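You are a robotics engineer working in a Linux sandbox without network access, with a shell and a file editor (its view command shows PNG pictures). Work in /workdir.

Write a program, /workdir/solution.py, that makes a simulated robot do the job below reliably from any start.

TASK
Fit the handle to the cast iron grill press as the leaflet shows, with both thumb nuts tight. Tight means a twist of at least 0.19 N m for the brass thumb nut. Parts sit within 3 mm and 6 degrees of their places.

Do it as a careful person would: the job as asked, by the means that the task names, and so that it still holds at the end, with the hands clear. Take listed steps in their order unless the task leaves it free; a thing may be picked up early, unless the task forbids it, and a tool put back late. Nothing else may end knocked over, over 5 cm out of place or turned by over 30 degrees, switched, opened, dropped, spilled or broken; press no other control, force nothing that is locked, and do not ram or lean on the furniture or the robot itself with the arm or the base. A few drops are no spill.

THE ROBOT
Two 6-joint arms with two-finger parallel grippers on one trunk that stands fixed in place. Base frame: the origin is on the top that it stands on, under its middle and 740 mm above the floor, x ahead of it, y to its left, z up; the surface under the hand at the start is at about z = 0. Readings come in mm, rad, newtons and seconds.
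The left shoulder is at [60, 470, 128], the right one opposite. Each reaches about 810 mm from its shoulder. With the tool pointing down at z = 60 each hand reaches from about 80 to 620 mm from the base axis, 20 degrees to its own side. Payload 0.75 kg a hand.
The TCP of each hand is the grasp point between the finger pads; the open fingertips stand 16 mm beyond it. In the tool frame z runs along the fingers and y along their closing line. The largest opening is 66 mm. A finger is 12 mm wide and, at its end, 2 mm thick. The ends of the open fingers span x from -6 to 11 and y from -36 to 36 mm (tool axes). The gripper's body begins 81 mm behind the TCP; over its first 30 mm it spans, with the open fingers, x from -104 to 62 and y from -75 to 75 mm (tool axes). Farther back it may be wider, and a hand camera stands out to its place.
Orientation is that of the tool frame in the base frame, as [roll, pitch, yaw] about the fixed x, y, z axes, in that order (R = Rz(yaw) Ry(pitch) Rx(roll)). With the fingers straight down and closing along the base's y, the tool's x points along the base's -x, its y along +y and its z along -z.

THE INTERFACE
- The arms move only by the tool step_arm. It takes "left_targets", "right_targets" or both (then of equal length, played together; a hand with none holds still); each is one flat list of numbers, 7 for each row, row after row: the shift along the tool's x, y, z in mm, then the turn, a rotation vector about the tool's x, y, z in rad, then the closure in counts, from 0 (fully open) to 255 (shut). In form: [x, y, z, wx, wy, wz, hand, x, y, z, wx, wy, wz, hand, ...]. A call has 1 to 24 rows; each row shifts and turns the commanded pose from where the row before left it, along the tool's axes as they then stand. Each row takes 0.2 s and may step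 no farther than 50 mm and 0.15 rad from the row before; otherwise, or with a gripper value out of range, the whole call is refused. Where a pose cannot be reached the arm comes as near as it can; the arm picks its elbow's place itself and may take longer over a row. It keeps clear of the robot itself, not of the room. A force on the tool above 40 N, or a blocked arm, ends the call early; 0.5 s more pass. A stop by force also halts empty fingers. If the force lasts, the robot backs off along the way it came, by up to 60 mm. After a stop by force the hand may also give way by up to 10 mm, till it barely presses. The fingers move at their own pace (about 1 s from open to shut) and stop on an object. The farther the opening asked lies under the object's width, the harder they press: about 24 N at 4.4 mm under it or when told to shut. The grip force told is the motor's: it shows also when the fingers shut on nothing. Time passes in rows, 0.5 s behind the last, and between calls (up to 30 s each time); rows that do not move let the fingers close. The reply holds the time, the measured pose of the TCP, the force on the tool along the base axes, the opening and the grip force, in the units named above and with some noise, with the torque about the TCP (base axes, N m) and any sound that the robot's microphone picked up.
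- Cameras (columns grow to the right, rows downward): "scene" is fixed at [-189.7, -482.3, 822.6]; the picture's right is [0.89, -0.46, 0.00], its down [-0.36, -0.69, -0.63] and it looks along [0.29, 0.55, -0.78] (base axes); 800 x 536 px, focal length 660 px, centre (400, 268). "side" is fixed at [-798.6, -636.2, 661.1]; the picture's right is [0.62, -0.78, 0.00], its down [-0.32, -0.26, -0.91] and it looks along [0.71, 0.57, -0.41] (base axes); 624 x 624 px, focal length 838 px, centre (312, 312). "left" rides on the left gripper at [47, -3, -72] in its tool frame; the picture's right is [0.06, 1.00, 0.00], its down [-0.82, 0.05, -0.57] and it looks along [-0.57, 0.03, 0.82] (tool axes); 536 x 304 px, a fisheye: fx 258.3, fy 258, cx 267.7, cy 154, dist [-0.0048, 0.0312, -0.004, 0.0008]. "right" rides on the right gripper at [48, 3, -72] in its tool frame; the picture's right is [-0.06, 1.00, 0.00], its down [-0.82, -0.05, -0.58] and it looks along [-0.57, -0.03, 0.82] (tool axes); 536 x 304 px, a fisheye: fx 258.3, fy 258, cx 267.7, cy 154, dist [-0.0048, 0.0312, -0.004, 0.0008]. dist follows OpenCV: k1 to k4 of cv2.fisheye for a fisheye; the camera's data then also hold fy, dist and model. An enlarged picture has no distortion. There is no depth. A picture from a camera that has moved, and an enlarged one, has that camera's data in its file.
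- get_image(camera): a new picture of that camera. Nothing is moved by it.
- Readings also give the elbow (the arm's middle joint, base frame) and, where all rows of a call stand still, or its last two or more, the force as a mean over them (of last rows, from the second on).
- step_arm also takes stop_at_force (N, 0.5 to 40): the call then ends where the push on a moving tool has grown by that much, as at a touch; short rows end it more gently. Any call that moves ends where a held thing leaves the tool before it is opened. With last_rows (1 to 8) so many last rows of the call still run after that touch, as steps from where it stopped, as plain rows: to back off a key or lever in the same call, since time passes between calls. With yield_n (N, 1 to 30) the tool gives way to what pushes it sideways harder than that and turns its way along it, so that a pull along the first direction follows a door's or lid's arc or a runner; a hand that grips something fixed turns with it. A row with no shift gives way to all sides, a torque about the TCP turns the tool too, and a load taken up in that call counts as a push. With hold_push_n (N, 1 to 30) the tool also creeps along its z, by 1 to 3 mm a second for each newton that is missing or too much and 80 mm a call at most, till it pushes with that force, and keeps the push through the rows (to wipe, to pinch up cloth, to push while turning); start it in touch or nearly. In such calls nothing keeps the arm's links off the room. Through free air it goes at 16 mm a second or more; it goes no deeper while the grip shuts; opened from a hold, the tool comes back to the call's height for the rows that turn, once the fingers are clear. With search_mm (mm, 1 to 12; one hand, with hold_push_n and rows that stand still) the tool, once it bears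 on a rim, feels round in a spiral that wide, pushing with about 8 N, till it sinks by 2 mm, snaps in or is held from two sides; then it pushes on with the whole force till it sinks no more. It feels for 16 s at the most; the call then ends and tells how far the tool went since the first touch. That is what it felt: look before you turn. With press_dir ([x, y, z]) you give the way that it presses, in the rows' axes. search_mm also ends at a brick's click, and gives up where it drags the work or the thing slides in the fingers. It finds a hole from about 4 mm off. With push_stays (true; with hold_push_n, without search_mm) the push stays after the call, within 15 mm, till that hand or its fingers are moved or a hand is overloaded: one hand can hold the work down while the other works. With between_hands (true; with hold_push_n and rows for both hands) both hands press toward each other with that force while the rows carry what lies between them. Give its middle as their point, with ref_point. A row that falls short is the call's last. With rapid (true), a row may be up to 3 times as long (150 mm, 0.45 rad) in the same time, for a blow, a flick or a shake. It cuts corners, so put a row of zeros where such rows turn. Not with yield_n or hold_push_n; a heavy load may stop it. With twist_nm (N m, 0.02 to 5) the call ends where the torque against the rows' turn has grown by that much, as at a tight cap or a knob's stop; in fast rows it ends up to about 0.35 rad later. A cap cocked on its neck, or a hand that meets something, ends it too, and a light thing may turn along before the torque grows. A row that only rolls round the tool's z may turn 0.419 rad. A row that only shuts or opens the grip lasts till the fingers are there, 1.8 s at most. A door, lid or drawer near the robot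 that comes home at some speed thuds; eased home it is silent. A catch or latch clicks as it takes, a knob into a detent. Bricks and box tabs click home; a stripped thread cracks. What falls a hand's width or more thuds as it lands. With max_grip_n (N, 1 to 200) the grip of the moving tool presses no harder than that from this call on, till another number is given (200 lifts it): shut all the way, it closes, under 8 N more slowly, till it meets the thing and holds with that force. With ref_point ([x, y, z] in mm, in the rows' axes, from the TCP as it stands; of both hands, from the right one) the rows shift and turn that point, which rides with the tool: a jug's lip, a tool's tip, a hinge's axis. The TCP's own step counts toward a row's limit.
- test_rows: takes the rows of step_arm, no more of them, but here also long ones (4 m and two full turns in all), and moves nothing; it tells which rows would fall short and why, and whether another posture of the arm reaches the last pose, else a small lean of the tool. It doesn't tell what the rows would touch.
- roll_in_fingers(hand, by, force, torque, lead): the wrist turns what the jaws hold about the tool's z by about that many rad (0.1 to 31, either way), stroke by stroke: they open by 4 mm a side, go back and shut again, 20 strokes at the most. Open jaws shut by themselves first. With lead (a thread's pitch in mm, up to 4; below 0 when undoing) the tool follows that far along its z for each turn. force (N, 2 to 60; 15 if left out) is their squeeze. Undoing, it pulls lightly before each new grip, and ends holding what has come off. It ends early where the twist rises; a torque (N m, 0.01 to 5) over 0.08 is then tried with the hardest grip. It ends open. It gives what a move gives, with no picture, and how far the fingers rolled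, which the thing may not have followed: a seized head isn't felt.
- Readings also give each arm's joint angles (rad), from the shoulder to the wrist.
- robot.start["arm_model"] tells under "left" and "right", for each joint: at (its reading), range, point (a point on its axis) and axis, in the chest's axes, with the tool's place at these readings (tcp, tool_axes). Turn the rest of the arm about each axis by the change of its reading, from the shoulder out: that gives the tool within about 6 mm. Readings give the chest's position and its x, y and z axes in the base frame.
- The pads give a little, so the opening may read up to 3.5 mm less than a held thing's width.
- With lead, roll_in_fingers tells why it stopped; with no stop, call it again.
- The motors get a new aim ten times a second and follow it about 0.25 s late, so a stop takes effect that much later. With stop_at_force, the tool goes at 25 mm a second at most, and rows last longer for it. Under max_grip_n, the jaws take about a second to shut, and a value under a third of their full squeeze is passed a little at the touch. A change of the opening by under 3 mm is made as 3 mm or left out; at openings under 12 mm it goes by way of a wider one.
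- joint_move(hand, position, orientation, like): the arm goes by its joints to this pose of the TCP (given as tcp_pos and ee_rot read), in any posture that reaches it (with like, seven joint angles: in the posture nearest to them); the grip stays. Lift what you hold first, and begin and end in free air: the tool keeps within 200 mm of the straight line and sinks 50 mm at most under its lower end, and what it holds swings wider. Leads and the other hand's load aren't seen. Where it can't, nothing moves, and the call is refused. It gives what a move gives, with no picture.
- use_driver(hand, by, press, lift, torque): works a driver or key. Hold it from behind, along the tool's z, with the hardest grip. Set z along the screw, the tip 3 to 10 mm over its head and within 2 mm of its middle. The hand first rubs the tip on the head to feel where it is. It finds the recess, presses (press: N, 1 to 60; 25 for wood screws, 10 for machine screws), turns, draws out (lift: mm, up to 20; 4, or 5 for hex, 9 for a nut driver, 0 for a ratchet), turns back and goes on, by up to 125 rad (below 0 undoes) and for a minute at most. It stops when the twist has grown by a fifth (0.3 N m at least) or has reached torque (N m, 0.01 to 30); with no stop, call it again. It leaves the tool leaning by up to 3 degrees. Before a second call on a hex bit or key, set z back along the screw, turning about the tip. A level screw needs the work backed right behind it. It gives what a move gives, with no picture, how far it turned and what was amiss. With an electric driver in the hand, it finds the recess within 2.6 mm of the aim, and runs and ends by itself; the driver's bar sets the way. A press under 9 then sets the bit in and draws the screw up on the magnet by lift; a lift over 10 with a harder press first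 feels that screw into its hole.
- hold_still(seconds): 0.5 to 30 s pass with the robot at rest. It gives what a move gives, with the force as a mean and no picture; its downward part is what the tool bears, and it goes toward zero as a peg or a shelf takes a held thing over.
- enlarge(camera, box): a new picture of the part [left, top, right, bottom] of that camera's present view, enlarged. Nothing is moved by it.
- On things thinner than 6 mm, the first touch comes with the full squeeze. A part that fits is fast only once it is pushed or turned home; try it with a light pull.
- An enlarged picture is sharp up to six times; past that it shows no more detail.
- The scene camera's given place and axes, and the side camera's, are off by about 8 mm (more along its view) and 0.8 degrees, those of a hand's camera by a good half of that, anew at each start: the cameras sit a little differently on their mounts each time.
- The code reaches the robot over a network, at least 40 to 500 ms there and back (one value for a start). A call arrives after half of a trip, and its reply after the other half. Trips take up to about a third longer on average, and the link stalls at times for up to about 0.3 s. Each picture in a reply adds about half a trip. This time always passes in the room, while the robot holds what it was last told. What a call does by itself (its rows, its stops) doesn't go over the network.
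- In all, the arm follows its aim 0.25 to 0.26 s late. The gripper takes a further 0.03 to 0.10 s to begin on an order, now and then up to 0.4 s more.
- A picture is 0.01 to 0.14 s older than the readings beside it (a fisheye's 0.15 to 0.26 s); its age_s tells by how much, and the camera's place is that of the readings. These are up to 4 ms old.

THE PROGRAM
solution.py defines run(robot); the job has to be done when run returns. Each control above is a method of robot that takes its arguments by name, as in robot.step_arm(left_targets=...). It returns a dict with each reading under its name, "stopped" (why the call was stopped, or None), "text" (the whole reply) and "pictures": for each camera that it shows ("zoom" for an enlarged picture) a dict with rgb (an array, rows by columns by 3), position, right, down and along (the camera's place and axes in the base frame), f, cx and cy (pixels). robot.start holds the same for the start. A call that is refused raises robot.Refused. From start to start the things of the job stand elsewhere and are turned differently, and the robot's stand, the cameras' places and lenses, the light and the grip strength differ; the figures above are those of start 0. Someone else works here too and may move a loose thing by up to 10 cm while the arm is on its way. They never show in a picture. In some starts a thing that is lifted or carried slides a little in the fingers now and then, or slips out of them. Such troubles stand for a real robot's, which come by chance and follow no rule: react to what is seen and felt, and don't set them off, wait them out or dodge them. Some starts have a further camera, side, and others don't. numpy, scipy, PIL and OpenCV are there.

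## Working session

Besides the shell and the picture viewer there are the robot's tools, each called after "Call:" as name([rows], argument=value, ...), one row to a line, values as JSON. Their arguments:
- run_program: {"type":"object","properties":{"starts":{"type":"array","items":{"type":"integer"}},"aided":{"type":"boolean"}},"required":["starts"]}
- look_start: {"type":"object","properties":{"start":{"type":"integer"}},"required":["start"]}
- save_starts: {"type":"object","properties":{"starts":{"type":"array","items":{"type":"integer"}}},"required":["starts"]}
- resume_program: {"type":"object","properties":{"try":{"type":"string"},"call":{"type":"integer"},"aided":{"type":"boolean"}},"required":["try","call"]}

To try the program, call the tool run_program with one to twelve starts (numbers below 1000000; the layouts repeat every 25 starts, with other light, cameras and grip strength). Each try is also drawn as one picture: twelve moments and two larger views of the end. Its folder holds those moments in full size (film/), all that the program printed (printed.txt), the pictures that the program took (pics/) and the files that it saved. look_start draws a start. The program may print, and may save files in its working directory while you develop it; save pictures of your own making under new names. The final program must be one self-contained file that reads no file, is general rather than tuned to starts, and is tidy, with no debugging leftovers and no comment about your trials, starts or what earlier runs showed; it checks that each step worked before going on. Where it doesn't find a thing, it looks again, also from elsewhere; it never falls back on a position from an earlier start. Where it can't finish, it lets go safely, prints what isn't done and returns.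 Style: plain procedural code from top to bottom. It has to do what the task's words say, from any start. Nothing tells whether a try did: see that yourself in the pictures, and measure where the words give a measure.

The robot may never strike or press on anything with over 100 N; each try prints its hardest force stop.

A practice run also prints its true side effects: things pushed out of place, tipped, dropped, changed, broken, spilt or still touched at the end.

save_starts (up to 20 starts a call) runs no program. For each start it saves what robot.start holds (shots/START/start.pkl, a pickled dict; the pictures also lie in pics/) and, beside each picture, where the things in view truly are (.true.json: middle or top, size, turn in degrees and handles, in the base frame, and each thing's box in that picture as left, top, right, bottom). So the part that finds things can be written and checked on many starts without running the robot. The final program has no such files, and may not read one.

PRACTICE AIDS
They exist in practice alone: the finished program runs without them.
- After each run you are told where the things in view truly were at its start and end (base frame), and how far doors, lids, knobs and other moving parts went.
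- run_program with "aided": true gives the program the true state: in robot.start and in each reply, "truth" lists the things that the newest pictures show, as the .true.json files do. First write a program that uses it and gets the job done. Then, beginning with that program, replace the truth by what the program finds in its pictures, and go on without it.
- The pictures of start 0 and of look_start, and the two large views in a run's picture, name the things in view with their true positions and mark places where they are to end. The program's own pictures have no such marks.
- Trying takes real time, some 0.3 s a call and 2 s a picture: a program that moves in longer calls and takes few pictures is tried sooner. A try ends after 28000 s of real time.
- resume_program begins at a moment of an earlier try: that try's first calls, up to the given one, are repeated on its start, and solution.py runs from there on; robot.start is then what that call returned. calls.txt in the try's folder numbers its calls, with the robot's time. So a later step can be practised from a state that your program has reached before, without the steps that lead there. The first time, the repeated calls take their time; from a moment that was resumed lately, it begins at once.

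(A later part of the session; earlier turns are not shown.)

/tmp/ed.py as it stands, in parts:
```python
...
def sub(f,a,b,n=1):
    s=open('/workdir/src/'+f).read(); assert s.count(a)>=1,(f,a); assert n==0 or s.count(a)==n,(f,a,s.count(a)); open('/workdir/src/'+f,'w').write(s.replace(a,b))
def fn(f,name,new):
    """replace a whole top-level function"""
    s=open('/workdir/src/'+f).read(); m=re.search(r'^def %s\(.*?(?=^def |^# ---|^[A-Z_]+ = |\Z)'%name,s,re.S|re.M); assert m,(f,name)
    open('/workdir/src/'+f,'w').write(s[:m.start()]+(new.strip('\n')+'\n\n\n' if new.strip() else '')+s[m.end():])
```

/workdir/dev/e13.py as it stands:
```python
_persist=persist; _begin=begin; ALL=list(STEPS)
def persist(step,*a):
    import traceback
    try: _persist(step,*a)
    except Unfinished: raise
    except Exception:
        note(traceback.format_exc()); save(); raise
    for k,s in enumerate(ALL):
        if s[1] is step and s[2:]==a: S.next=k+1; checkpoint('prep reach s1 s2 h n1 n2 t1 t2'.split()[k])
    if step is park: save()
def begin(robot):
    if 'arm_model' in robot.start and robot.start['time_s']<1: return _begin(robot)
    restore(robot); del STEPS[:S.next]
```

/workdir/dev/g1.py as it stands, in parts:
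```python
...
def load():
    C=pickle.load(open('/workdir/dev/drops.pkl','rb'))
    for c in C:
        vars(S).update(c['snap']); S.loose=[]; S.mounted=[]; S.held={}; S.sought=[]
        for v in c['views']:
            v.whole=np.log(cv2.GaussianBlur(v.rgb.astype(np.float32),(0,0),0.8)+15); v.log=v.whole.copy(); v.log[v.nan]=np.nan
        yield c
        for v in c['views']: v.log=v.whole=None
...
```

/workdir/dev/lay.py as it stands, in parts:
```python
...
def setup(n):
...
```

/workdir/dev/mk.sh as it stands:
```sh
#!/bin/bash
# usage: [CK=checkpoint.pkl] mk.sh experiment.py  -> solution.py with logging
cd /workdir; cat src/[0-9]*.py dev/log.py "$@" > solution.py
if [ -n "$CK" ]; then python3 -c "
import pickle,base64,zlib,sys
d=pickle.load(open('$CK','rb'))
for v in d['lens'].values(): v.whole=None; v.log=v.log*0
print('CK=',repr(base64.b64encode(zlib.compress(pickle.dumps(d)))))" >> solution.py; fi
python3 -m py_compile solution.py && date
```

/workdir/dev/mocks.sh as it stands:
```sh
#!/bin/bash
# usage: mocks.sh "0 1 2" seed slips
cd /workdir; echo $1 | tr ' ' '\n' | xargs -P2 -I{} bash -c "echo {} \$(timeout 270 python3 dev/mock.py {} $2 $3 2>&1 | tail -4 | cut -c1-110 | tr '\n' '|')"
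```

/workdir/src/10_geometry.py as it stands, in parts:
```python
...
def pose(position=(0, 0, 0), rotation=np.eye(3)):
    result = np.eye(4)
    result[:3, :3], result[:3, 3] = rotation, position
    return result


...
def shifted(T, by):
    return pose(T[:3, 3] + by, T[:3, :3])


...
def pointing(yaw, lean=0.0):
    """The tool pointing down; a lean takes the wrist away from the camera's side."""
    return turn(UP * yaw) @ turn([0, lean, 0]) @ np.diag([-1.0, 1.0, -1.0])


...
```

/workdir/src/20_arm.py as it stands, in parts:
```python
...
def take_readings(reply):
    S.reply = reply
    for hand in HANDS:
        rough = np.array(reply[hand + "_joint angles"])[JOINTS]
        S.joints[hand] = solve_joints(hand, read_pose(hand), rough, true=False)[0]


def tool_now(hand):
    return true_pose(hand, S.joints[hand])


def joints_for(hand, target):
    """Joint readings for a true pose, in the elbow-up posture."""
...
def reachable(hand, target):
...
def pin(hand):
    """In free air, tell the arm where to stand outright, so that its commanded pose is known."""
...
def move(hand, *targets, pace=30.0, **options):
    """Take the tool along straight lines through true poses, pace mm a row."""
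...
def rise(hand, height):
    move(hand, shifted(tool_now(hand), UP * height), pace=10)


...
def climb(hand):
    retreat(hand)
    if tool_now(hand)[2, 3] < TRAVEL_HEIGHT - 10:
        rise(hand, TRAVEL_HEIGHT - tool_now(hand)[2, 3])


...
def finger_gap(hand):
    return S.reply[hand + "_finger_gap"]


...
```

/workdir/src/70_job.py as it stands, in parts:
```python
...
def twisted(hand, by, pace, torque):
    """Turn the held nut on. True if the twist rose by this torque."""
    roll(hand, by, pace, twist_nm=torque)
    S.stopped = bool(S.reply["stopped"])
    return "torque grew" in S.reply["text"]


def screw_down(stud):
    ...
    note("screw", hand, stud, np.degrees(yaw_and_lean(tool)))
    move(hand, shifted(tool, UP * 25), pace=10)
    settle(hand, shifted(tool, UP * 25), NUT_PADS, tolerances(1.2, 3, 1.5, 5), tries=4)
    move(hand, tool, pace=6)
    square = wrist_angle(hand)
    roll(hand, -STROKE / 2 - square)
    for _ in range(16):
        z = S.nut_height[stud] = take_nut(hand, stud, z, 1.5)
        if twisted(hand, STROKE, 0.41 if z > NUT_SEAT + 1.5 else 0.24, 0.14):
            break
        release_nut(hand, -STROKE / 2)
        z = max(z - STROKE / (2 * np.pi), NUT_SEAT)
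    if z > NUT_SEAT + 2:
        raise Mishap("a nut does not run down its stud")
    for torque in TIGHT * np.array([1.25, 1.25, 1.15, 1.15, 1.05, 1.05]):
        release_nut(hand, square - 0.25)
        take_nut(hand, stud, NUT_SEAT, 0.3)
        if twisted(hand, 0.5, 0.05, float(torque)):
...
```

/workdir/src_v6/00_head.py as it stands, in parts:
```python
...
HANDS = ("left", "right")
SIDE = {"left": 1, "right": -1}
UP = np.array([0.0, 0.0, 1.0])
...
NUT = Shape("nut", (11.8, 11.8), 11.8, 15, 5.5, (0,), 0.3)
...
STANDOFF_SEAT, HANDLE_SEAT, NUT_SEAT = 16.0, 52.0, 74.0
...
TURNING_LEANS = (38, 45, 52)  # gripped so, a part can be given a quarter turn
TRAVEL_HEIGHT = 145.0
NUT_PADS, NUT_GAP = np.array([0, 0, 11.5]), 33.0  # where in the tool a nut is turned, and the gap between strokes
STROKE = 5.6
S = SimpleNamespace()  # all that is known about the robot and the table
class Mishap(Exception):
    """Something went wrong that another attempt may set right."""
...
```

```bash
cd /workdir && ls runs/029_start706/film; python3 - <<'E'
import glob,cv2,numpy as np
fs=sorted(glob.glob('/workdir/runs/029_start706/film/*'))
ims=[cv2.imread(f) for f in fs]; print([i.shape for i in ims])
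ims=[i for i in ims if i.shape==ims[0].shape]
d=[np.clip(3*np.abs(i.astype(int)-ims[0]),0,255).astype(np.uint8) for i in ims[1:]]
d=[ims[0]]+d
d=[cv2.resize(x,(520,int(520*x.shape[0]/x.shape[1]))) for x in d][:12]
while len(d)%3: d.append(d[0]*0)
cv2.imwrite('/tmp/m.png',np.vstack([np.hstack(d[i:i+3]) for i in range(0,len(d),3)]))
E
```

```text
00_0s.png
01_35s.png
02_61s.png
03_98s.png
04_145s.png
05_185s.png
06_256s.png
07_319s.png
08_445s.png
09_616s.png
10_689s.png
11_789s.png
[(400, 640, 3), (400, 640, 3), (400, 640, 3), (400, 640, 3), (400, 640, 3), (400, 640, 3), (400, 640, 3), (400, 640, 3), (400, 640, 3), (400, 640, 3), (400, 640, 3), (400, 640, 3)]
```

View /tmp/m.png

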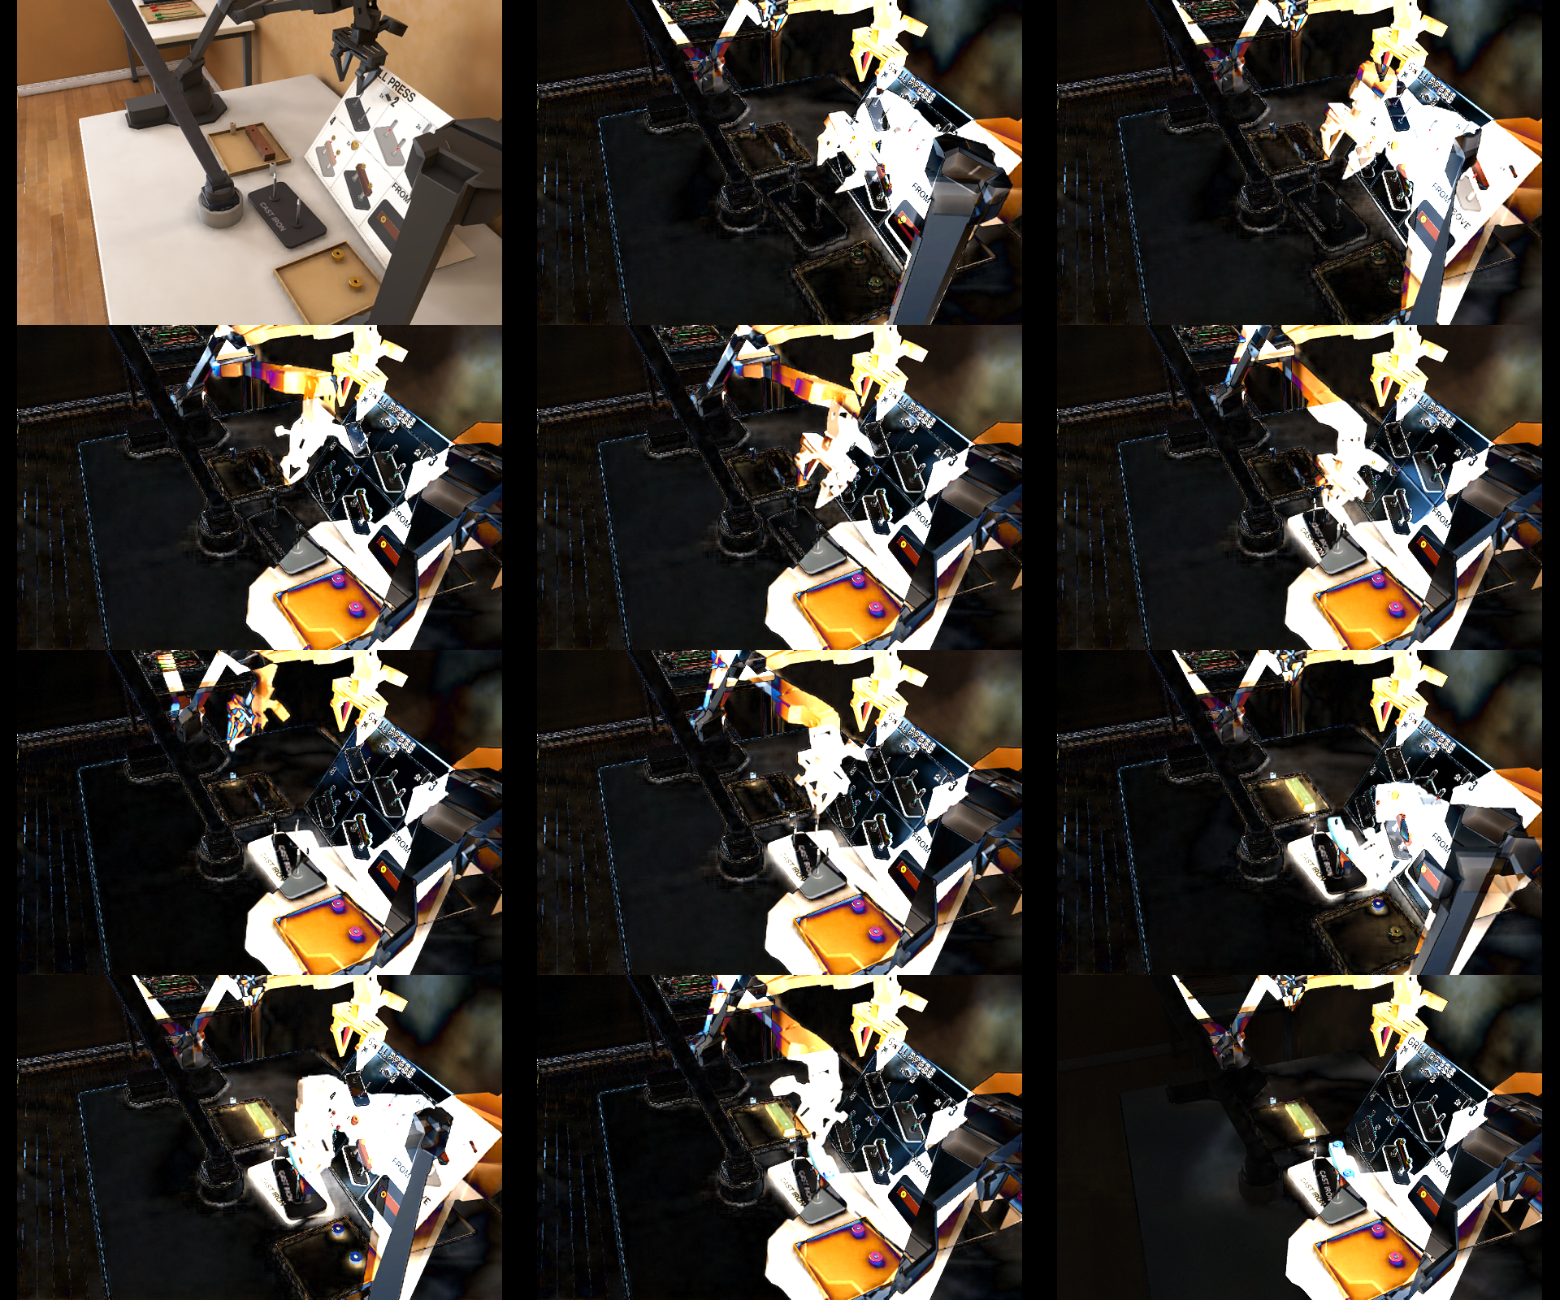

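```bash
cd /workdir && python3 - <<'E'
import pickle,numpy as np
np.set_printoptions(precision=2,suppress=True,linewidth=200)
for run in ('029_start706','028_start606'):
  D=pickle.load(open(f'/workdir/runs/{run}/log.pkl','rb')); L=D['log']
  print([D['start'][h+k] for h in ('left','right') for k in ('_tcp_pos','_ee_rot')])
  for e in L[:15]:
    r=e['last']; a=e['args']
    if e['name'] in('step_arm','joint_move'):
        h=a.get('hand') or ('left' if 'left_targets' in a else 'right'); print(e['n'],round(r['time_s']),e['name'],h,len(a.get(h+'_targets',[]))//7,r[h+'_tcp_pos'],r[h+'_ee_rot'],r[h+'_force'],r[h+'_elbow'])
E
python3 -c "
import cv2,numpy as np
a=[cv2.resize(cv2.imread('/workdir/runs/029_start706/film/'+f),None,fx=1.25,fy=1.25) for f in ('00_0s.png','01_35s.png')]
cv2.imwrite('/tmp/m.png',np.hstack(a))"
```

```text
[[346.7, 63.7, 233.4], [3.123, -0.014, 3.133], [427.7, -364.7, 235.9], [-3.134, -0.021, -3.14]]
1 1 joint_move left 0 [347.1, 63.3, 230.9] [3.121, -0.014, 3.133] [1.6, -2.6, 0.2] [184.0, 293.7, 344.9]
2 5 step_arm left 15 [239.1, 419.9, 250.7] [-3.14, -0.004, 3.14] [-1.6, -0.3, -1.4] [-46.9, 499.9, 413.0]
3 6 joint_move right 0 [428.0, -364.3, 235.7] [-3.136, -0.019, -3.14] [0.9, 0.4, 0.6] [144.1, -446.0, 420.8]
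4 8 step_arm right 9 [239.6, -419.8, 249.8] [-3.138, -0.004, -3.138] [-0.7, 0.2, -0.6] [-46.0, -500.0, 413.0]
6 11 joint_move right 0 [239.7, -419.8, 250.0] [-3.138, -0.004, -3.138] [0.0, 0.4, -1.1] [-46.0, -500.0, 413.0]
7 14 step_arm right 15 [159.2, -67.5, 224.5] [-3.138, -0.433, 2.798] [-2.8, -5.8, -3.3] [109.9, -365.9, 411.1]
9 17 joint_move right 0 [159.3, -67.3, 224.9] [-3.14, -0.433, 2.798] [-0.6, 0.7, -0.5] [109.9, -365.9, 411.1]
10 20 step_arm right 10 [139.6, -63.2, 162.5] [-3.133, -0.195, -2.848] [-0.1, -1.4, -1.2] [97.0, -336.1, 401.2]
12 23 joint_move right 0 [139.6, -63.1, 162.8] [-3.133, -0.194, -2.848] [0.2, -0.3, -0.5] [96.9, -337.0, 401.1]
13 27 step_arm right 16 [159.4, -105.8, 146.2] [-3.098, 0.115, -1.091] [1.3, 3.7, 0.5] [79.1, -406.2, 426.9]
15 30 joint_move right 0 [159.4, -105.8, 146.2] [-3.098, 0.115, -1.089] [0.4, -0.4, -0.8] [79.1, -406.2, 426.9]
[[286.2, 31.2, 233.6], [3.12, -0.012, 3.133], [279.1, -218.5, 309.5], [-3.126, -0.012, -3.138]]
1 1 joint_move left 0 [285.7, 31.7, 233.6] [3.117, -0.014, 3.133] [-2.7, 4.1, -3.3] [155.9, 283.1, 349.9]
2 5 step_arm left 16 [239.2, 420.1, 250.6] [3.139, -0.002, 3.142] [-1.1, 0.2, -1.3] [-47.1, 499.8, 413.1]
3 5 joint_move right 0 [278.9, -219.3, 309.6] [-3.121, -0.014, -3.14] [-0.8, 0.4, -1.2] [91.9, -433.8, 430.1]
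4 8 step_arm right 10 [239.9, -419.6, 249.8] [3.14, 0.0, -3.141] [0.5, 1.5, 1.0] [-46.9, -499.9, 413.2]
6 10 joint_move right 0 [239.8, -419.6, 249.8] [3.14, 0.0, -3.141] [0.2, 0.4, 0.3] [-46.9, -499.9, 413.2]
7 14 step_arm right 15 [174.4, -64.0, 224.2] [-3.14, -0.438, 2.791] [-2.1, -4.3, -2.8] [117.0, -359.0, 407.1]
9 16 joint_move right 0 [174.4, -63.9, 224.4] [-3.14, -0.438, 2.791] [-0.4, -0.5, -0.8] [117.0, -359.0, 407.1]
10 19 step_arm right 10 [132.6, -61.9, 159.5] [-3.138, -0.209, -2.85] [0.7, 2.0, 0.5] [96.0, -336.1, 400.1]
12 21 joint_move right 0 [132.8, -61.8, 159.6] [-3.138, -0.209, -2.85] [0.7, 0.7, -0.4] [96.0, -336.1, 400.1]
13 24 step_arm right 16 [158.8, -106.6, 141.9] [-3.113, 0.133, -1.107] [1.4, 2.6, 0.3] [79.9, -406.8, 427.0]
15 27 joint_move right 0 [158.8, -106.7, 141.9] [-3.112, 0.133, -1.107] [0.0, 1.4, 0.7] [79.9, -406.8, 427.0]
```

View /tmp/m.png

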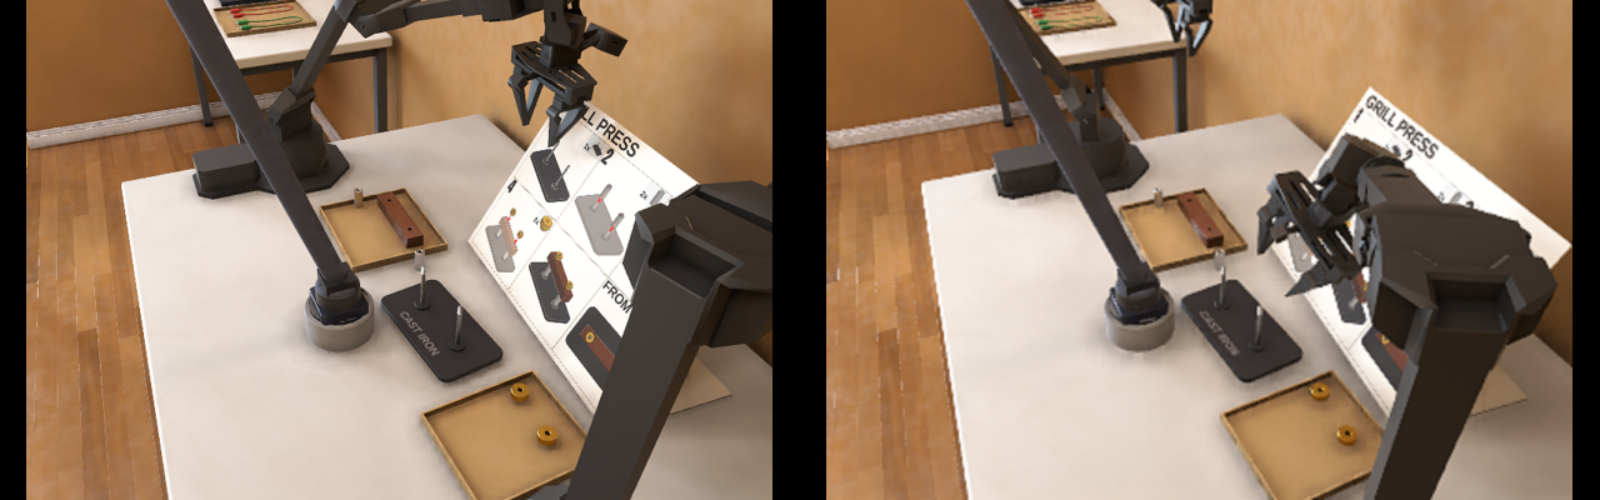

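```bash
cd /workdir && cat > /tmp/q.py <<'E'
import sys; sys.path.insert(0,'/workdir/dev')
from lay import *
setup(0); out=[]; seen=set()
for f in glob.glob('/workdir/runs/*/log.pkl')+glob.glob('/workdir/shots/*/start.pkl'):
    n=int(f.split('/')[-2].split('start')[-1])
    if n in seen: continue
    try: d=pickle.load(open(f,'rb'))
    except Exception: continue
    d=d.get('start',d)
    if d.get('time_s',9)>1: continue
    seen.add(n)
    for h in HANDS:
        T=pose(d[h+'_tcp_pos'],Rotation.from_euler('xyz',d[h+'_ee_rot']).as_matrix())
        out.append((*d[h+'_tcp_pos'],n,h,reachable(h,shifted(T,UP*(305-T[2,3]))),round(joints_for(h,shifted(T,UP*(305-T[2,3])))[0][2],2)))
print(len(out)); 
for o in sorted(out)[::-1][:25]: print(o)
print('unreachable',[o for o in out if not o[5]]); print(np.min([o[:3] for o in out],0),np.max([o[:3] for o in out],0))
E
python3 /tmp/q.py
```

```text
214
(427.7, -364.7, 235.9, 706, 'right', np.True_, np.float64(1.14))
(419.5, -341.4, 237.1, 401, 'right', np.True_, np.float64(1.14))
(415.0, -376.4, 263.8, 508, 'right', np.True_, np.float64(1.22))
(414.7, -410.3, 260.8, 33, 'right', np.True_, np.float64(1.25))
(413.0, -316.2, 236.2, 28, 'right', np.True_, np.float64(1.13))
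(409.0, -385.9, 236.6, 513, 'right', np.True_, np.float64(1.26))
(408.3, -331.6, 236.5, 37, 'right', np.True_, np.float64(1.18))
(405.5, -333.2, 236.9, 124, 'right', np.True_, np.float64(1.19))
(404.0, -320.5, 236.1, 503, 'right', np.True_, np.float64(1.18))
(396.7, -323.2, 236.0, 303, 'right', np.True_, np.float64(1.22))
(396.6, 471.4, 294.9, 20, 'left', np.True_, np.float64(1.35))
(396.1, 471.6, 273.4, 420, 'left', np.True_, np.float64(1.35))
(396.1, 467.9, 277.9, 418, 'left', np.True_, np.float64(1.35))
(395.9, 468.4, 265.8, 18, 'left', np.True_, np.float64(1.35))
(395.8, 469.0, 267.2, 19, 'left', np.True_, np.float64(1.36))
(395.5, 470.1, 267.1, 611, 'left', np.True_, np.float64(1.36))
(395.4, 468.5, 253.8, 15, 'left', np.True_, np.float64(1.36))
(394.7, 468.2, 201.9, 718, 'left', np.True_, np.float64(1.36))
(394.5, 468.9, 202.1, 519, 'left', np.True_, np.float64(1.36))
(393.7, -317.3, 237.7, 101, 'right', np.True_, np.float64(1.22))
(391.1, -360.0, 280.5, 24, 'right', np.True_, np.float64(1.3))
(388.2, -396.7, 280.4, 420, 'right', np.True_, np.float64(1.35))
(381.8, -424.6, 258.8, 23, 'right', np.True_, np.float64(1.4))
(379.2, -367.0, 262.1, 522, 'right', np.True_, np.float64(1.35))
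(377.9, -344.1, 274.0, 611, 'right', np.True_, np.float64(1.33))
unreachable [(287.1, 20.9, 235.2, 524, 'left', np.False_, np.float64(-0.09)), (344.5, 72.8, 234.7, 317, 'left', np.False_, np.float64(0.03)), (343.8, 77.8, 235.1, 314, 'left', np.False_, np.float64(-0.17)), (287.5, 17.2, 234.8, 401, 'left', np.False_, np.float64(-0.13)), (343.4, 80.9, 234.3, 712, 'left', np.False_, np.float64(0.57)), (284.7, 49.7, 278.5, 16, 'left', np.False_, np.float64(0.23)), (347.5, 59.4, 235.3, 714, 'left', np.False_, np.float64(-0.07)), (347.6, 62.4, 233.5, 503, 'left', np.False_, np.float64(-0.06)), (288.1, 6.9, 233.4, 403, 'left', np.False_, np.float64(-0.2)), (287.4, 12.0, 234.1, 319, 'left', np.False_, np.float64(-0.17)), (284.0, 52.5, 278.1, 1, 'left', np.False_, np.float64(0.17)), (341.6, 85.7, 235.1, 17, 'left', np.False_, np.float64(-0.11)), (286.2, 31.0, 235.0, 101, 'left', np.False_, np.float64(-0.01)), (345.9, 70.0, 234.1, 308, 'left', np.False_, np.float64(0.01)), (346.2, 69.5, 234.0, 412, 'left', np.False_, np.float64(0.01)), (344.2, 77.4, 234.1, 202, 'left', np.False_, np.float64(0.08)), (340.0, 92.9, 235.0, 510, 'left', np.False_, np.float64(0.24)), (342.0, 87.2, 234.4, 516, 'left', np.False_, np.float64(0.02)), (347.1, 64.3, 234.0, 302, 'left', np.False_, np.float64(-0.04)), (287.5, 20.3, 234.0, 508, 'left', np.False_, np.float64(-0.1)), (286.4, 26.6, 233.8, 715, 'left', np.False_, np.float64(-0.05)), (349.7, 46.1, 234.8, 307, 'left', np.False_, np.float64(-0.19)), (286.8, 26.3, 233.6, 513, 'left', np.False_, np.float64(-0.05)), (288.5, 10.6, 237.6, 208, 'left', np.False_, np.float64(-0.16)), (348.4, 54.4, 233.7, 415, 'left', np.False_, np.float64(-0.12)), (286.0, 30.0, 234.4, 122, 'left', np.False_, np.float64(-0.02)), (349.3, 48.9, 233.6, 306, 'left', np.False_, np.float64(-0.16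)), (287.2, 16.6, 234.1, 522, 'left', np.False_, np.float64(-0.13)), (286.4, 27.8, 233.8, 315, 'left', np.False_, np.float64(-0.04)), (339.6, 96.1, 234.1, 0, 'left', np.False_, np.float64(0.38)), (285.4, 39.4, 260.2, 701, 'left', np.False_, np.float64(0.06)), (349.4, 48.5, 233.6, 112, 'left', np.False_, np.float64(-0.17)), (348.6, 55.2, 233.9, 303, 'left', np.False_, np.float64(-0.11)), (347.7, 56.3, 234.8, 717, 'left', np.False_, np.float64(-0.1)), (347.3, 60.8, 234.2, 322, 'left', np.False_, np.float64(-0.07)), (286.6, 31.5, 256.4, 311, 'left', np.False_, np.float64(-0.01)), (286.2, 31.2, 233.6, 606, 'left', np.False_, np.float64(-0.01)), (338.5, 98.8, 234.3, 406, 'left', np.False_, np.float64(0.44)), (345.0, 73.7, 233.9, 502, 'left', np.False_, np.float64(0.04)), (346.7, 63.7, 233.4, 706, 'left', np.False_, np.float64(-0.04)), (343.8, 78.3, 233.9, 500, 'left', np.False_, np.float64(0.45)), (287.4, 22.1, 234.3, 108, 'left', np.False_, np.float64(-0.09)), (287.4, 12.5, 233.5, 111, 'left', np.False_, np.float64(-0.17)), (346.3, 66.8, 234.9, 107, 'left', np.False_, np.float64(-0.02)), (347.8, 57.7, 234.7, 601, 'left', np.False_, np.float64(-0.09)), (347.0, 62.1, 234.9, 114, 'left', np.False_, np.float64(-0.06)), (286.8, 25.9, 235.0, 124, 'left', np.False_, np.float64(-0.05)), (288.7, 7.9, 237.4, 720, 'left', np.False_, np.float64(-0.18)), (345.3, 70.9, 234.7, 707, 'left', np.False_, np.float64(0.01)), (347.5, 53.2, 233.2, 3, 'left', np.False_, np.float64(-0.13)), (350.4, 48.4, 238.4, 23, 'left', np.False_, np.float64(-0.15)), (347.8, 59.2, 233.8, 33, 'left', np.False_, np.float64(-0.08)), (346.0, 69.4, 233.9, 8, 'left', np.False_, np.float64(0.0)), (340.8, 89.3, 234.9, 35, 'left', np.False_, np.float64(0.05)), (346.9, 64.9, 235.1, 26, 'left', np.False_, np.float64(-0.03)),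 (340.9, 93.6, 261.2, 27, 'left', np.False_, np.float64(0.27)), (287.8, 7.2, 233.7, 11, 'left', np.False_, np.float64(-0.2)), (282.8, 57.1, 262.4, 25, 'left', np.False_, np.float64(0.29)), (287.1, 31.4, 261.9, 13, 'left', np.False_, np.float64(-0.01)), (348.8, 51.9, 233.8, 6, 'left', np.False_, np.float64(-0.14)), (340.5, 92.0, 235.6, 14, 'left', np.False_, np.float64(0.2)), (347.9, 56.4, 235.2, 24, 'left', np.False_, np.float64(-0.1)), (350.3, 40.7, 233.4, 36, 'left', np.False_, np.float64(-0.2)), (345.8, 69.2, 234.5, 7, 'left', np.False_, np.float64(0.0)), (346.8, 63.1, 233.7, 31, 'left', np.False_, np.float64(-0.05)), (286.9, 20.5, 233.8, 22, 'left', np.False_, np.float64(-0.09)), (345.6, 70.2, 234.8, 32, 'left', np.False_, np.float64(0.01)), (347.7, 59.9, 234.0, 37, 'left', np.False_, np.float64(-0.08)), (286.5, 32.0, 233.7, 38, 'left', np.False_, np.float64(-0.01)), (284.3, 52.2, 274.5, 28, 'left', np.False_, np.float64(0.17))]
[ 260.  -473.1  201.9] [427.7 471.6 343.4]
```

```bash
cd /workdir && cat > /tmp/p.py <<'E'
import sys; sys.path.insert(0,'/workdir/dev')
from ed import *
sub('00_head.py',"TRAVEL_HEIGHT = 145.0","TRAVEL_HEIGHT, PARK_HEIGHT, OVER_LEAFLET = 145.0, 250.0, 310.0")
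fn('20_arm.py','park','''
def park(hand, height=PARK_HEIGHT):
    climb(hand)
    pin(hand)
    move(hand, pose([240, SIDE[hand] * 420, height], pointing(0)))
    S.working = None


def withdraw(hand):
    """Park a hand that may stand behind the leaflet's end: over the leaflet's top, unless the arm can't rise."""
    above = shifted(tool_now(hand), UP * (OVER_LEAFLET - tool_now(hand)[2, 3]))
    if reachable(hand, above):
        pin(hand)
        move(hand, above)
        park(hand, OVER_LEAFLET)
    park(hand)
''')
sub('70_job.py','''    for hand in HANDS:
        park(hand)
''','''    for hand in HANDS:
        withdraw(hand)
''')
sub('70_job.py','''    S.stopped = bool(S.reply["stopped"])
''','''    S.stopped = bool(S.reply["stopped"])
    if finger_gap(hand) < 2 * NUT.corner - 5:
        raise Mishap("a nut has rolled out of the fingers")
''')
sub('70_job.py','''        if twisted(hand, STROKE, 0.41 if z > NUT_SEAT + 1.5 else 0.24, 0.14):
''','''        pace, torque = (0.41, 0.14) if z > NUT_SEAT + 1.5 else (0.24, 0.11)
        if twisted(hand, STROKE, pace, torque):
''')
E
python3 /tmp/p.py; grep -h -B3 -A0 "took" runs/029_start7{06,07,09}/notes.txt | grep "on nut" | awk '{print $(NF-2)}' | tr '\n' ' '; sed -n '/^def screw_down/,/^# ---/p' src/70_job.py
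```

```text
79.78] ] 77.99] 77.12] 76.51] 75.31] 74.83] 73.76] 73.69] 73.82] 73.82] 79.66] ] 78.12] ] ] 75.25] 74.11] 73.84] ] 79.46] ] 78.54] 77.71] 77.02] 75.89] 75.32] 73.96] 73.56] 79.76] 78.95] 78.01] 77.27] 76.44] 75.43] 74.21] 73.78] 73.53] 73.66] 80.28] ] 78.16] 77.52] 76.79] 75.72] 74.55] 73.98] 79.76] 79.33] 77.93] ] 76.63] 75.31] 74.75] 73.74] def screw_down(stud):
    """Run a nut down its stud, stroke by stroke, and tighten it."""
    hand, z = best_hand(seat(stud, 0)), S.nut_height.get(stud, NUT_REST)
    tool = nut_grip(hand, seat(stud, z)[:3, 3], 0)
    forget(PLACE, (2, 2, 0.5 * DEG))
    if not look_at_stud(hand, stud, tool):
        find_plate(hand)
        look_at_stud(hand, stud, tool)
    set_fingers(hand, NUT_GAP)
    T = seen_on(hand, NUT, stud, z)
    if T is None:
        raise Mishap("a nut is not on its stud")
    tool = nut_grip(hand, T[:3, 3], 0)
    note("screw", hand, stud, np.degrees(yaw_and_lean(tool)))
    move(hand, shifted(tool, UP * 25), pace=10)
    settle(hand, shifted(tool, UP * 25), NUT_PADS, tolerances(1.2, 3, 1.5, 5), tries=4)
    move(hand, tool, pace=6)
    square = wrist_angle(hand)
    roll(hand, -STROKE / 2 - square)
    for _ in range(16):
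        z = S.nut_height[stud] = take_nut(hand, stud, z, 1.5)
        pace, torque = (0.41, 0.14) if z > NUT_SEAT + 1.5 else (0.24, 0.11)
        if twisted(hand, STROKE, pace, torque):
            break
        release_nut(hand, -STROKE / 2)
        z = max(z - STROKE / (2 * np.pi), NUT_SEAT)
    if z > NUT_SEAT + 2:
        raise Mishap("a nut does not run down its stud")
    for torque in TIGHT * np.array([1.25, 1.25, 1.15, 1.15, 1.05, 1.05]):
        release_nut(hand, square - 0.25)
        take_nut(hand, stud, NUT_SEAT, 0.3)
        if twisted(hand, 0.5, 0.05, float(torque)):
            note("TIGHT", torque)
            set_fingers(hand, NUT_GAP)
            return climb(hand)
    raise Mishap("a nut did not take the twist asked for")


# ---------------------------------------------------------------- the job
```

```bash
cd /workdir && dev/mk.sh dev/e13.py; dev/mocks.sh "4 0" 1 0
```

```text
0 Stopped because a nut has rolled out of the fingers. Not done: tighten the first nut, tighten the second nut|mock ran to its end after 255 moves|
4 Stopped because a nut has rolled out of the fingers. Not done: tighten the first nut, tighten the second nut|mock ran to its end after 322 moves|
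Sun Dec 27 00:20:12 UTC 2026
```

```bash
cd /workdir && sed -i 's/    if finger_gap(hand) < 2 \* NUT.corner - 5:/    if not holds(hand, NUT):/' src/70_job.py && dev/mk.sh dev/e13.py; dev/mocks.sh "4 0" 1 0
```

```text
0 The handle is fitted and both nuts are tight.|mock ran to its end after 292 moves|
4 The handle is fitted and both nuts are tight.|mock ran to its end after 350 moves|
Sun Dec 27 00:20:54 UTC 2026
```

Call:
run_program(starts=[725,727,728,730,733,735,738,741,744,746,747,748])

```text
start 725: the program ran to its end; ended at 781 s after 470 calls; force stops 0; side effects: none; picture: runs/030_start725/film.png
truly, at the start (base frame, mm): grill press plate middle [167.0, -26.0, 44.0], turned -88.0 degrees; wooden press handle middle [160.0, 204.0, 15.0], turned -93.0 degrees; steel standoff middle [86.0, 273.0, 22.0], turned 25.0 degrees; steel standoff middle [88.0, 170.0, 22.0], turned -93.0 degrees; brass thumb nut middle [131.0, -287.0, 12.0], turned 113.0 degrees; brass thumb nut middle [81.0, -244.0, 12.0], turned -180.0 degrees; grill press leaflet middle [378.0, -78.0, 133.0], turned -100.0 degrees; press nut tray middle [135.0, -265.0, 7.0], turned -90.0 degrees; press handle tray middle [125.0, 206.0, 7.0], turned -93.0 degrees
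truly, at the end (base frame, mm): grill press plate middle [173.0, -28.0, 44.0], turned -92.0 degrees; wooden press handle middle [173.0, -27.0, 63.0], turned -92.0 degrees; steel standoff middle [175.0, 20.0, 34.0], turned 27.0 degrees; steel standoff middle [172.0, -76.0, 34.0], turned -21.0 degrees; brass thumb nut middle [174.0, 20.0, 81.0], turned -15.0 degrees; brass thumb nut middle [172.0, -76.0, 81.0], turned 139.0 degrees; press nut tray middle [135.0, -265.0, 7.0], turned -90.0 degrees; press handle tray middle [125.0, 206.0, 7.0], turned -93.0 degrees; grill press leaflet middle [378.0, -78.0, 133.0], turned -100.0 degrees
The handle is fitted and both nuts are tight.

start 727: the program ran to its end; ended at 837 s after 449 calls; force stops 0; side effects: none; picture: runs/030_start727/film.png
truly, at the start (base frame, mm): grill press plate middle [137.0, -47.0, 44.0], turned -89.0 degrees; wooden press handle middle [164.0, 180.0, 15.0], turned -94.0 degrees; steel standoff middle [107.0, 267.0, 22.0], turned -154.0 degrees; steel standoff middle [101.0, 207.0, 22.0], turned 24.0 degrees; brass thumb nut middle [79.0, -230.0, 12.0], turned -72.0 degrees; brass thumb nut middle [126.0, -262.0, 12.0], turned -109.0 degrees; grill press leaflet middle [377.0, -12.0, 133.0], turned -95.0 degrees; press nut tray middle [135.0, -265.0, 7.0], turned -90.0 degrees; press handle tray middle [129.0, 182.0, 7.0], turned -94.0 degrees
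truly, at the end (base frame, mm): grill press plate middle [169.0, -43.0, 44.0], turned -104.0 degrees; wooden press handle middle [169.0, -43.0, 63.0], turned -104.0 degrees; steel standoff middle [180.0, 3.0, 34.0], turned -113.0 degrees; steel standoff middle [157.0, -90.0, 34.0], turned 97.0 degrees; brass thumb nut middle [157.0, -90.0, 81.0], turned -89.0 degrees; brass thumb nut middle [180.0, 3.0, 81.0], turned -141.0 degrees; press nut tray middle [135.0, -265.0, 7.0], turned -90.0 degrees; press handle tray middle [129.0, 182.0, 7.0], turned -94.0 degrees
The handle is fitted and both nuts are tight.

start 728: the program ran to its end; ended at 762 s after 485 calls; force stops 0; side effects: none; picture: runs/030_start728/film.png
truly, at the start (base frame, mm): grill press plate middle [137.0, -65.0, 44.0], turned -80.0 degrees; wooden press handle middle [170.0, 203.0, 15.0], turned -88.0 degrees; steel standoff middle [64.0, 236.0, 22.0], turned 167.0 degrees; steel standoff middle [193.0, 101.0, 18.0], turned -142.0 degrees; brass thumb nut middle [205.0, -262.0, 12.0], turned 177.0 degrees; brass thumb nut middle [143.0, -314.0, 12.0], turned -159.0 degrees; grill press leaflet middle [358.0, 3.0, 133.0], turned -87.0 degrees; press nut tray middle [137.0, -268.0, 7.0], turned -96.0 degrees; press handle tray middle [135.0, 202.0, 7.0], turned -88.0 degrees
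truly, at the end (base frame, mm): grill press plate middle [172.0, -67.0, 44.0], turned -99.0 degrees; wooden press handle middle [172.0, -67.0, 63.0], turned 81.0 degrees; steel standoff middle [180.0, -20.0, 34.0], turned -142.0 degrees; steel standoff middle [165.0, -114.0, 34.0], turned -137.0 degrees; brass thumb nut middle [165.0, -115.0, 81.0], turned 105.0 degrees; brass thumb nut middle [180.0, -20.0, 81.0], turned 126.0 degrees; press nut tray middle [137.0, -268.0, 7.0], turned -96.0 degrees; press handle tray middle [135.0, 202.0, 7.0], turned -88.0 degrees
The handle is fitted and both nuts are tight.

start 730: the program ran to its end; ended at 802 s after 464 calls; force stops 0; side effects: none; picture: runs/030_start730/film.png
truly, at the start (base frame, mm): grill press plate middle [142.0, 24.0, 44.0], turned -91.0 degrees; wooden press handle middle [170.0, 235.0, 15.0], turned -90.0 degrees; steel standoff middle [77.0, 210.0, 22.0], turned 150.0 degrees; steel standoff middle [123.0, 233.0, 22.0], turned 105.0 degrees; brass thumb nut middle [198.0, -244.0, 12.0], turned 178.0 degrees; brass thumb nut middle [99.0, -246.0, 12.0], turned 68.0 degrees; grill press leaflet middle [384.0, -76.0, 133.0], turned -87.0 degrees; press nut tray middle [157.0, -219.0, 7.0], turned -98.0 degrees; press handle tray middle [135.0, 235.0, 7.0], turned -90.0 degrees
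truly, at the end (base frame, mm): grill press plate middle [171.0, 23.0, 44.0], turned -88.0 degrees; wooden press handle middle [172.0, 23.0, 63.0], turned 92.0 degrees; steel standoff middle [170.0, 71.0, 34.0], turned 151.0 degrees; steel standoff middle [174.0, -24.0, 34.0], turned 171.0 degrees; brass thumb nut middle [173.0, -25.0, 81.0], turned 158.0 degrees; brass thumb nut middle [169.0, 71.0, 81.0], turned -39.0 degrees; press handle tray middle [135.0, 235.0, 7.0], turned -90.0 degrees; press nut tray middle [157.0, -219.0, 7.0], turned -98.0 degrees; grill press leaflet middle [384.0, -76.0, 133.0], turned -87.0 degrees
The handle is fitted and both nuts are tight.

start 733: the program ran to its end; ended at 1004 s after 530 calls; force stops 0; side effects: none; picture: runs/030_start733/film.png
truly, at the start (base frame, mm): grill press plate middle [148.0, -47.0, 44.0], turned -106.0 degrees; wooden press handle middle [166.0, 189.0, 15.0], turned -87.0 degrees; steel standoff middle [90.0, 191.0, 22.0], turned -87.0 degrees; steel standoff middle [87.0, 291.0, 18.0], turned 102.0 degrees; brass thumb nut middle [195.0, -277.0, 12.0], turned -177.0 degrees; brass thumb nut middle [131.0, -271.0, 12.0], turned -138.0 degrees; grill press leaflet middle [342.0, -75.0, 133.0], turned -91.0 degrees; press nut tray middle [122.0, -261.0, 7.0], turned -80.0 degrees
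truly, at the end (base frame, mm): grill press plate middle [178.0, -46.0, 44.0], turned -95.0 degrees; wooden press handle middle [178.0, -46.0, 63.0], turned 85.0 degrees; steel standoff middle [182.0, 1.0, 34.0], turned -41.0 degrees; steel standoff middle [173.0, -94.0, 34.0], turned 159.0 degrees; brass thumb nut middle [173.0, -94.0, 81.0], turned -142.0 degrees; brass thumb nut middle [182.0, 2.0, 81.0], turned 104.0 degrees; press nut tray middle [122.0, -261.0, 7.0], turned -80.0 degrees; press handle tray middle [131.0, 187.0, 7.0], turned -87.0 degrees; grill press leaflet middle [342.0, -75.0, 133.0], turned -91.0 degrees
The handle is fitted and both nuts are tight.

start 735: the program ran to its end; ended at 820 s after 463 calls; force stops 0; side effects: none; picture: runs/030_start735/film.png
truly, at the start (base frame, mm): grill press plate middle [179.0, -51.0, 44.0], turned -79.0 degrees; wooden press handle middle [150.0, 209.0, 15.0], turned -62.0 degrees; steel standoff middle [197.0, 279.0, 18.0], turned -69.0 degrees; steel standoff middle [40.0, 213.0, 22.0], turned 160.0 degrees; brass thumb nut middle [168.0, -271.0, 12.0], turned 134.0 degrees; brass thumb nut middle [69.0, -233.0, 12.0], turned -36.0 degrees; grill press leaflet middle [388.0, -146.0, 133.0], turned -82.0 degrees; press nut tray middle [135.0, -265.0, 7.0], turned -90.0 degrees; press handle tray middle [123.0, 188.0, 7.0], turned -76.0 degrees
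truly, at the end (base frame, mm): grill press plate middle [177.0, -58.0, 44.0], turned -79.0 degrees; wooden press handle middle [176.0, -59.0, 63.0], turned -79.0 degrees; steel standoff middle [167.0, -11.0, 34.0], turned -57.0 degrees; steel standoff middle [186.0, -105.0, 34.0], turned -113.0 degrees; brass thumb nut middle [167.0, -11.0, 81.0], turned 102.0 degrees; brass thumb nut middle [186.0, -105.0, 81.0], turned -58.0 degrees; press nut tray middle [135.0, -265.0, 7.0], turned -90.0 degrees; grill press leaflet middle [388.0, -146.0, 133.0], turned -82.0 degrees; press handle tray middle [122.0, 188.0, 7.0], turned -76.0 degrees
The handle is fitted and both nuts are tight.

start 738: the program ran to its end; ended at 839 s after 426 calls; force stops 0; side effects: none; picture: runs/030_start738/film.png
truly, at the start (base frame, mm): grill press plate middle [144.0, -50.0, 44.0], turned -86.0 degrees; wooden press handle middle [170.0, 185.0, 15.0], turned -90.0 degrees; steel standoff middle [88.0, 190.0, 22.0], turned 151.0 degrees; steel standoff middle [83.0, 130.0, 22.0], turned 77.0 degrees; brass thumb nut middle [223.0, -290.0, 12.0], turned -41.0 degrees; brass thumb nut middle [107.0, -292.0, 12.0], turned 173.0 degrees; grill press leaflet middle [365.0, 17.0, 133.0], turned -88.0 degrees; press handle tray middle [135.0, 185.0, 7.0], turned -90.0 degrees; press nut tray middle [155.0, -257.0, 7.0], turned -95.0 degrees
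truly, at the end (base frame, mm): grill press plate middle [175.0, -47.0, 44.0], turned -101.0 degrees; wooden press handle middle [174.0, -46.0, 63.0], turned -101.0 degrees; steel standoff middle [165.0, -94.0, 34.0], turned -133.0 degrees; steel standoff middle [184.0, 0.0, 34.0], turned 125.0 degrees; brass thumb nut middle [184.0, 1.0, 81.0], turned 35.0 degrees; brass thumb nut middle [165.0, -94.0, 81.0], turned 99.0 degrees; press nut tray middle [156.0, -257.0, 7.0], turned -95.0 degrees; press handle tray middle [135.0, 185.0, 7.0], turned -90.0 degrees
The handle is fitted and both nuts are tight.

start 741: the program ran to its end; ended at 809 s after 466 calls; force stops 0; side effects: none; picture: runs/030_start741/film.png
truly, at the start (base frame, mm): grill press plate middle [177.0, -34.0, 44.0], turned -80.0 degrees; wooden press handle middle [222.0, 192.0, 15.0], turned -87.0 degrees; steel standoff middle [115.0, 154.0, 22.0], turned -106.0 degrees; steel standoff middle [178.0, 210.0, 22.0], turned 13.0 degrees; brass thumb nut middle [152.0, -230.0, 12.0], turned -112.0 degrees; brass thumb nut middle [208.0, -304.0, 12.0], turned -49.0 degrees; grill press leaflet middle [408.0, -131.0, 133.0], turned -85.0 degrees; press handle tray middle [187.0, 190.0, 7.0], turned -87.0 degrees; press nut tray middle [185.0, -265.0, 7.0], turned -90.0 degrees
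truly, at the end (base frame, mm): grill press plate middle [182.0, -39.0, 44.0], turned -83.0 degrees; wooden press handle middle [182.0, -40.0, 63.0], turned -83.0 degrees; steel standoff middle [188.0, -87.0, 34.0], turned -26.0 degrees; steel standoff middle [176.0, 8.0, 34.0], turned 15.0 degrees; brass thumb nut middle [188.0, -87.0, 81.0], turned -134.0 degrees; brass thumb nut middle [176.0, 9.0, 81.0], turned -124.0 degrees; press nut tray middle [185.0, -265.0, 7.0], turned -90.0 degrees; press handle tray middle [187.0, 190.0, 7.0], turned -87.0 degrees; grill press leaflet middle [408.0, -131.0, 133.0], turned -85.0 degrees
The handle is fitted and both nuts are tight.

start 744: the program ran to its end; ended at 822 s after 501 calls; force stops 0; side effects: none; picture: runs/030_start744/film.png
truly, at the start (base frame, mm): grill press plate middle [131.0, -44.0, 44.0], turned -101.0 degrees; wooden press handle middle [156.0, 198.0, 15.0], turned -91.0 degrees; steel standoff middle [119.0, 183.0, 22.0], turned 96.0 degrees; steel standoff middle [55.0, 282.0, 22.0], turned 151.0 degrees; brass thumb nut middle [175.0, -323.0, 12.0], turned -120.0 degrees; brass thumb nut middle [204.0, -275.0, 12.0], turned 75.0 degrees; grill press leaflet middle [378.0, -91.0, 133.0], turned -79.0 degrees; press nut tray middle [135.0, -265.0, 7.0], turned -90.0 degrees; press handle tray middle [121.0, 198.0, 7.0], turned -91.0 degrees
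truly, at the end (base frame, mm): grill press plate middle [168.0, -44.0, 44.0], turned -90.0 degrees; wooden press handle middle [169.0, -45.0, 63.0], turned 90.0 degrees; steel standoff middle [168.0, 4.0, 34.0], turned 111.0 degrees; steel standoff middle [169.0, -92.0, 34.0], turned -136.0 degrees; brass thumb nut middle [168.0, 4.0, 81.0], turned 5.0 degrees; brass thumb nut middle [169.0, -92.0, 81.0], turned 12.0 degrees; press nut tray middle [135.0, -265.0, 7.0], turned -90.0 degrees; press handle tray middle [121.0, 198.0, 7.0], turned -91.0 degrees; grill press leaflet middle [378.0, -91.0, 133.0], turned -79.0 degrees
The handle is fitted and both nuts are tight.

start 746: the program ran to its end; ended at 1007 s after 569 calls; force stops 0; side effects: none; picture: runs/030_start746/film.png
truly, at the start (base frame, mm): grill press plate middle [138.0, -9.0, 44.0], turned 84.0 degrees; wooden press handle middle [120.0, 235.0, 15.0], turned -90.0 degrees; steel standoff middle [25.0, 234.0, 22.0], turned -177.0 degrees; steel standoff middle [68.0, 176.0, 22.0], turned 8.0 degrees; brass thumb nut middle [120.0, -239.0, 12.0], turned -69.0 degrees; brass thumb nut middle [19.0, -220.0, 12.0], turned 121.0 degrees; grill press leaflet middle [330.0, 37.0, 133.0], turned -93.0 degrees; press nut tray middle [85.0, -215.0, 7.0], turned -90.0 degrees; press handle tray middle [85.0, 235.0, 7.0], turned -90.0 degrees
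truly, at the end (base frame, mm): grill press plate middle [160.0, -10.0, 44.0], turned 87.0 degrees; wooden press handle middle [160.0, -10.0, 63.0], turned -93.0 degrees; steel standoff middle [163.0, 38.0, 34.0], turned -122.0 degrees; steel standoff middle [158.0, -58.0, 34.0], turned 72.0 degrees; brass thumb nut middle [158.0, -58.0, 81.0], turned -97.0 degrees; brass thumb nut middle [163.0, 38.0, 81.0], turned 49.0 degrees; press handle tray middle [85.0, 235.0, 7.0], turned -90.0 degrees; press nut tray middle [85.0, -215.0, 7.0], turned -90.0 degrees; grill press leaflet middle [330.0, 37.0, 133.0], turned -93.0 degrees
The handle is fitted and both nuts are tight.

start 747: the program ran to its end; ended at 836 s after 464 calls; force stops 0; side effects: none; picture: runs/030_start747/film.png
truly, at the start (base frame, mm): grill press plate middle [146.0, -53.0, 44.0], turned -84.0 degrees; wooden press handle middle [160.0, 174.0, 15.0], turned -98.0 degrees; steel standoff middle [59.0, 233.0, 22.0], turned -103.0 degrees; steel standoff middle [208.0, 251.0, 22.0], turned 179.0 degrees; brass thumb nut middle [154.0, -274.0, 12.0], turned 54.0 degrees; brass thumb nut middle [53.0, -192.0, 12.0], turned 8.0 degrees; grill press leaflet middle [383.0, -1.0, 133.0], turned -85.0 degrees; press handle tray middle [126.0, 179.0, 7.0], turned -98.0 degrees; press nut tray middle [122.0, -250.0, 7.0], turned -91.0 degrees
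truly, at the end (base frame, mm): grill press plate middle [175.0, -61.0, 44.0], turned -100.0 degrees; wooden press handle middle [175.0, -61.0, 63.0], turned -100.0 degrees; steel standoff middle [167.0, -108.0, 34.0], turned -26.0 degrees; steel standoff middle [183.0, -14.0, 34.0], turned -177.0 degrees; brass thumb nut middle [183.0, -14.0, 81.0], turned 34.0 degrees; brass thumb nut middle [167.0, -108.0, 81.0], turned 21.0 degrees; press nut tray middle [121.0, -250.0, 7.0], turned -90.0 degrees; press handle tray middle [126.0, 179.0, 7.0], turned -98.0 degrees
The handle is fitted and both nuts are tight.

start 748: the program ran to its end; ended at 613 s after 394 calls; force stops 0; side effects: none; picture: runs/030_start748/film.png
truly, at the start (base frame, mm): grill press plate middle [185.0, -58.0, 44.0], turned 71.0 degrees; wooden press handle middle [182.0, 196.0, 15.0], turned 76.0 degrees; steel standoff middle [129.0, 178.0, 22.0], turned 54.0 degrees; steel standoff middle [76.0, 287.0, 22.0], turned -152.0 degrees; brass thumb nut middle [161.0, -293.0, 12.0], turned 115.0 degrees; brass thumb nut middle [182.0, -224.0, 12.0], turned 90.0 degrees; grill press leaflet middle [390.0, -103.0, 133.0], turned -89.0 degrees; press handle tray middle [128.0, 190.0, 7.0], turned -103.0 degrees; press nut tray middle [135.0, -266.0, 7.0], turned -86.0 degrees
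truly, at the end (base frame, mm): grill press plate middle [186.0, -55.0, 44.0], turned 69.0 degrees; wooden press handle middle [187.0, -55.0, 63.0], turned 69.0 degrees; steel standoff middle [203.0, -11.0, 34.0], turned 106.0 degrees; steel standoff middle [168.0, -100.0, 34.0], turned -96.0 degrees; brass thumb nut middle [169.0, -100.0, 81.0], turned 87.0 degrees; brass thumb nut middle [203.0, -10.0, 81.0], turned 15.0 degrees; press nut tray middle [135.0, -266.0, 7.0], turned -86.0 degrees; press handle tray middle [128.0, 190.0, 7.0], turned -103.0 degrees; grill press leaflet middle [390.0, -103.0, 133.0], turned -89.0 degrees
The handle is fitted and both nuts are tight.
```

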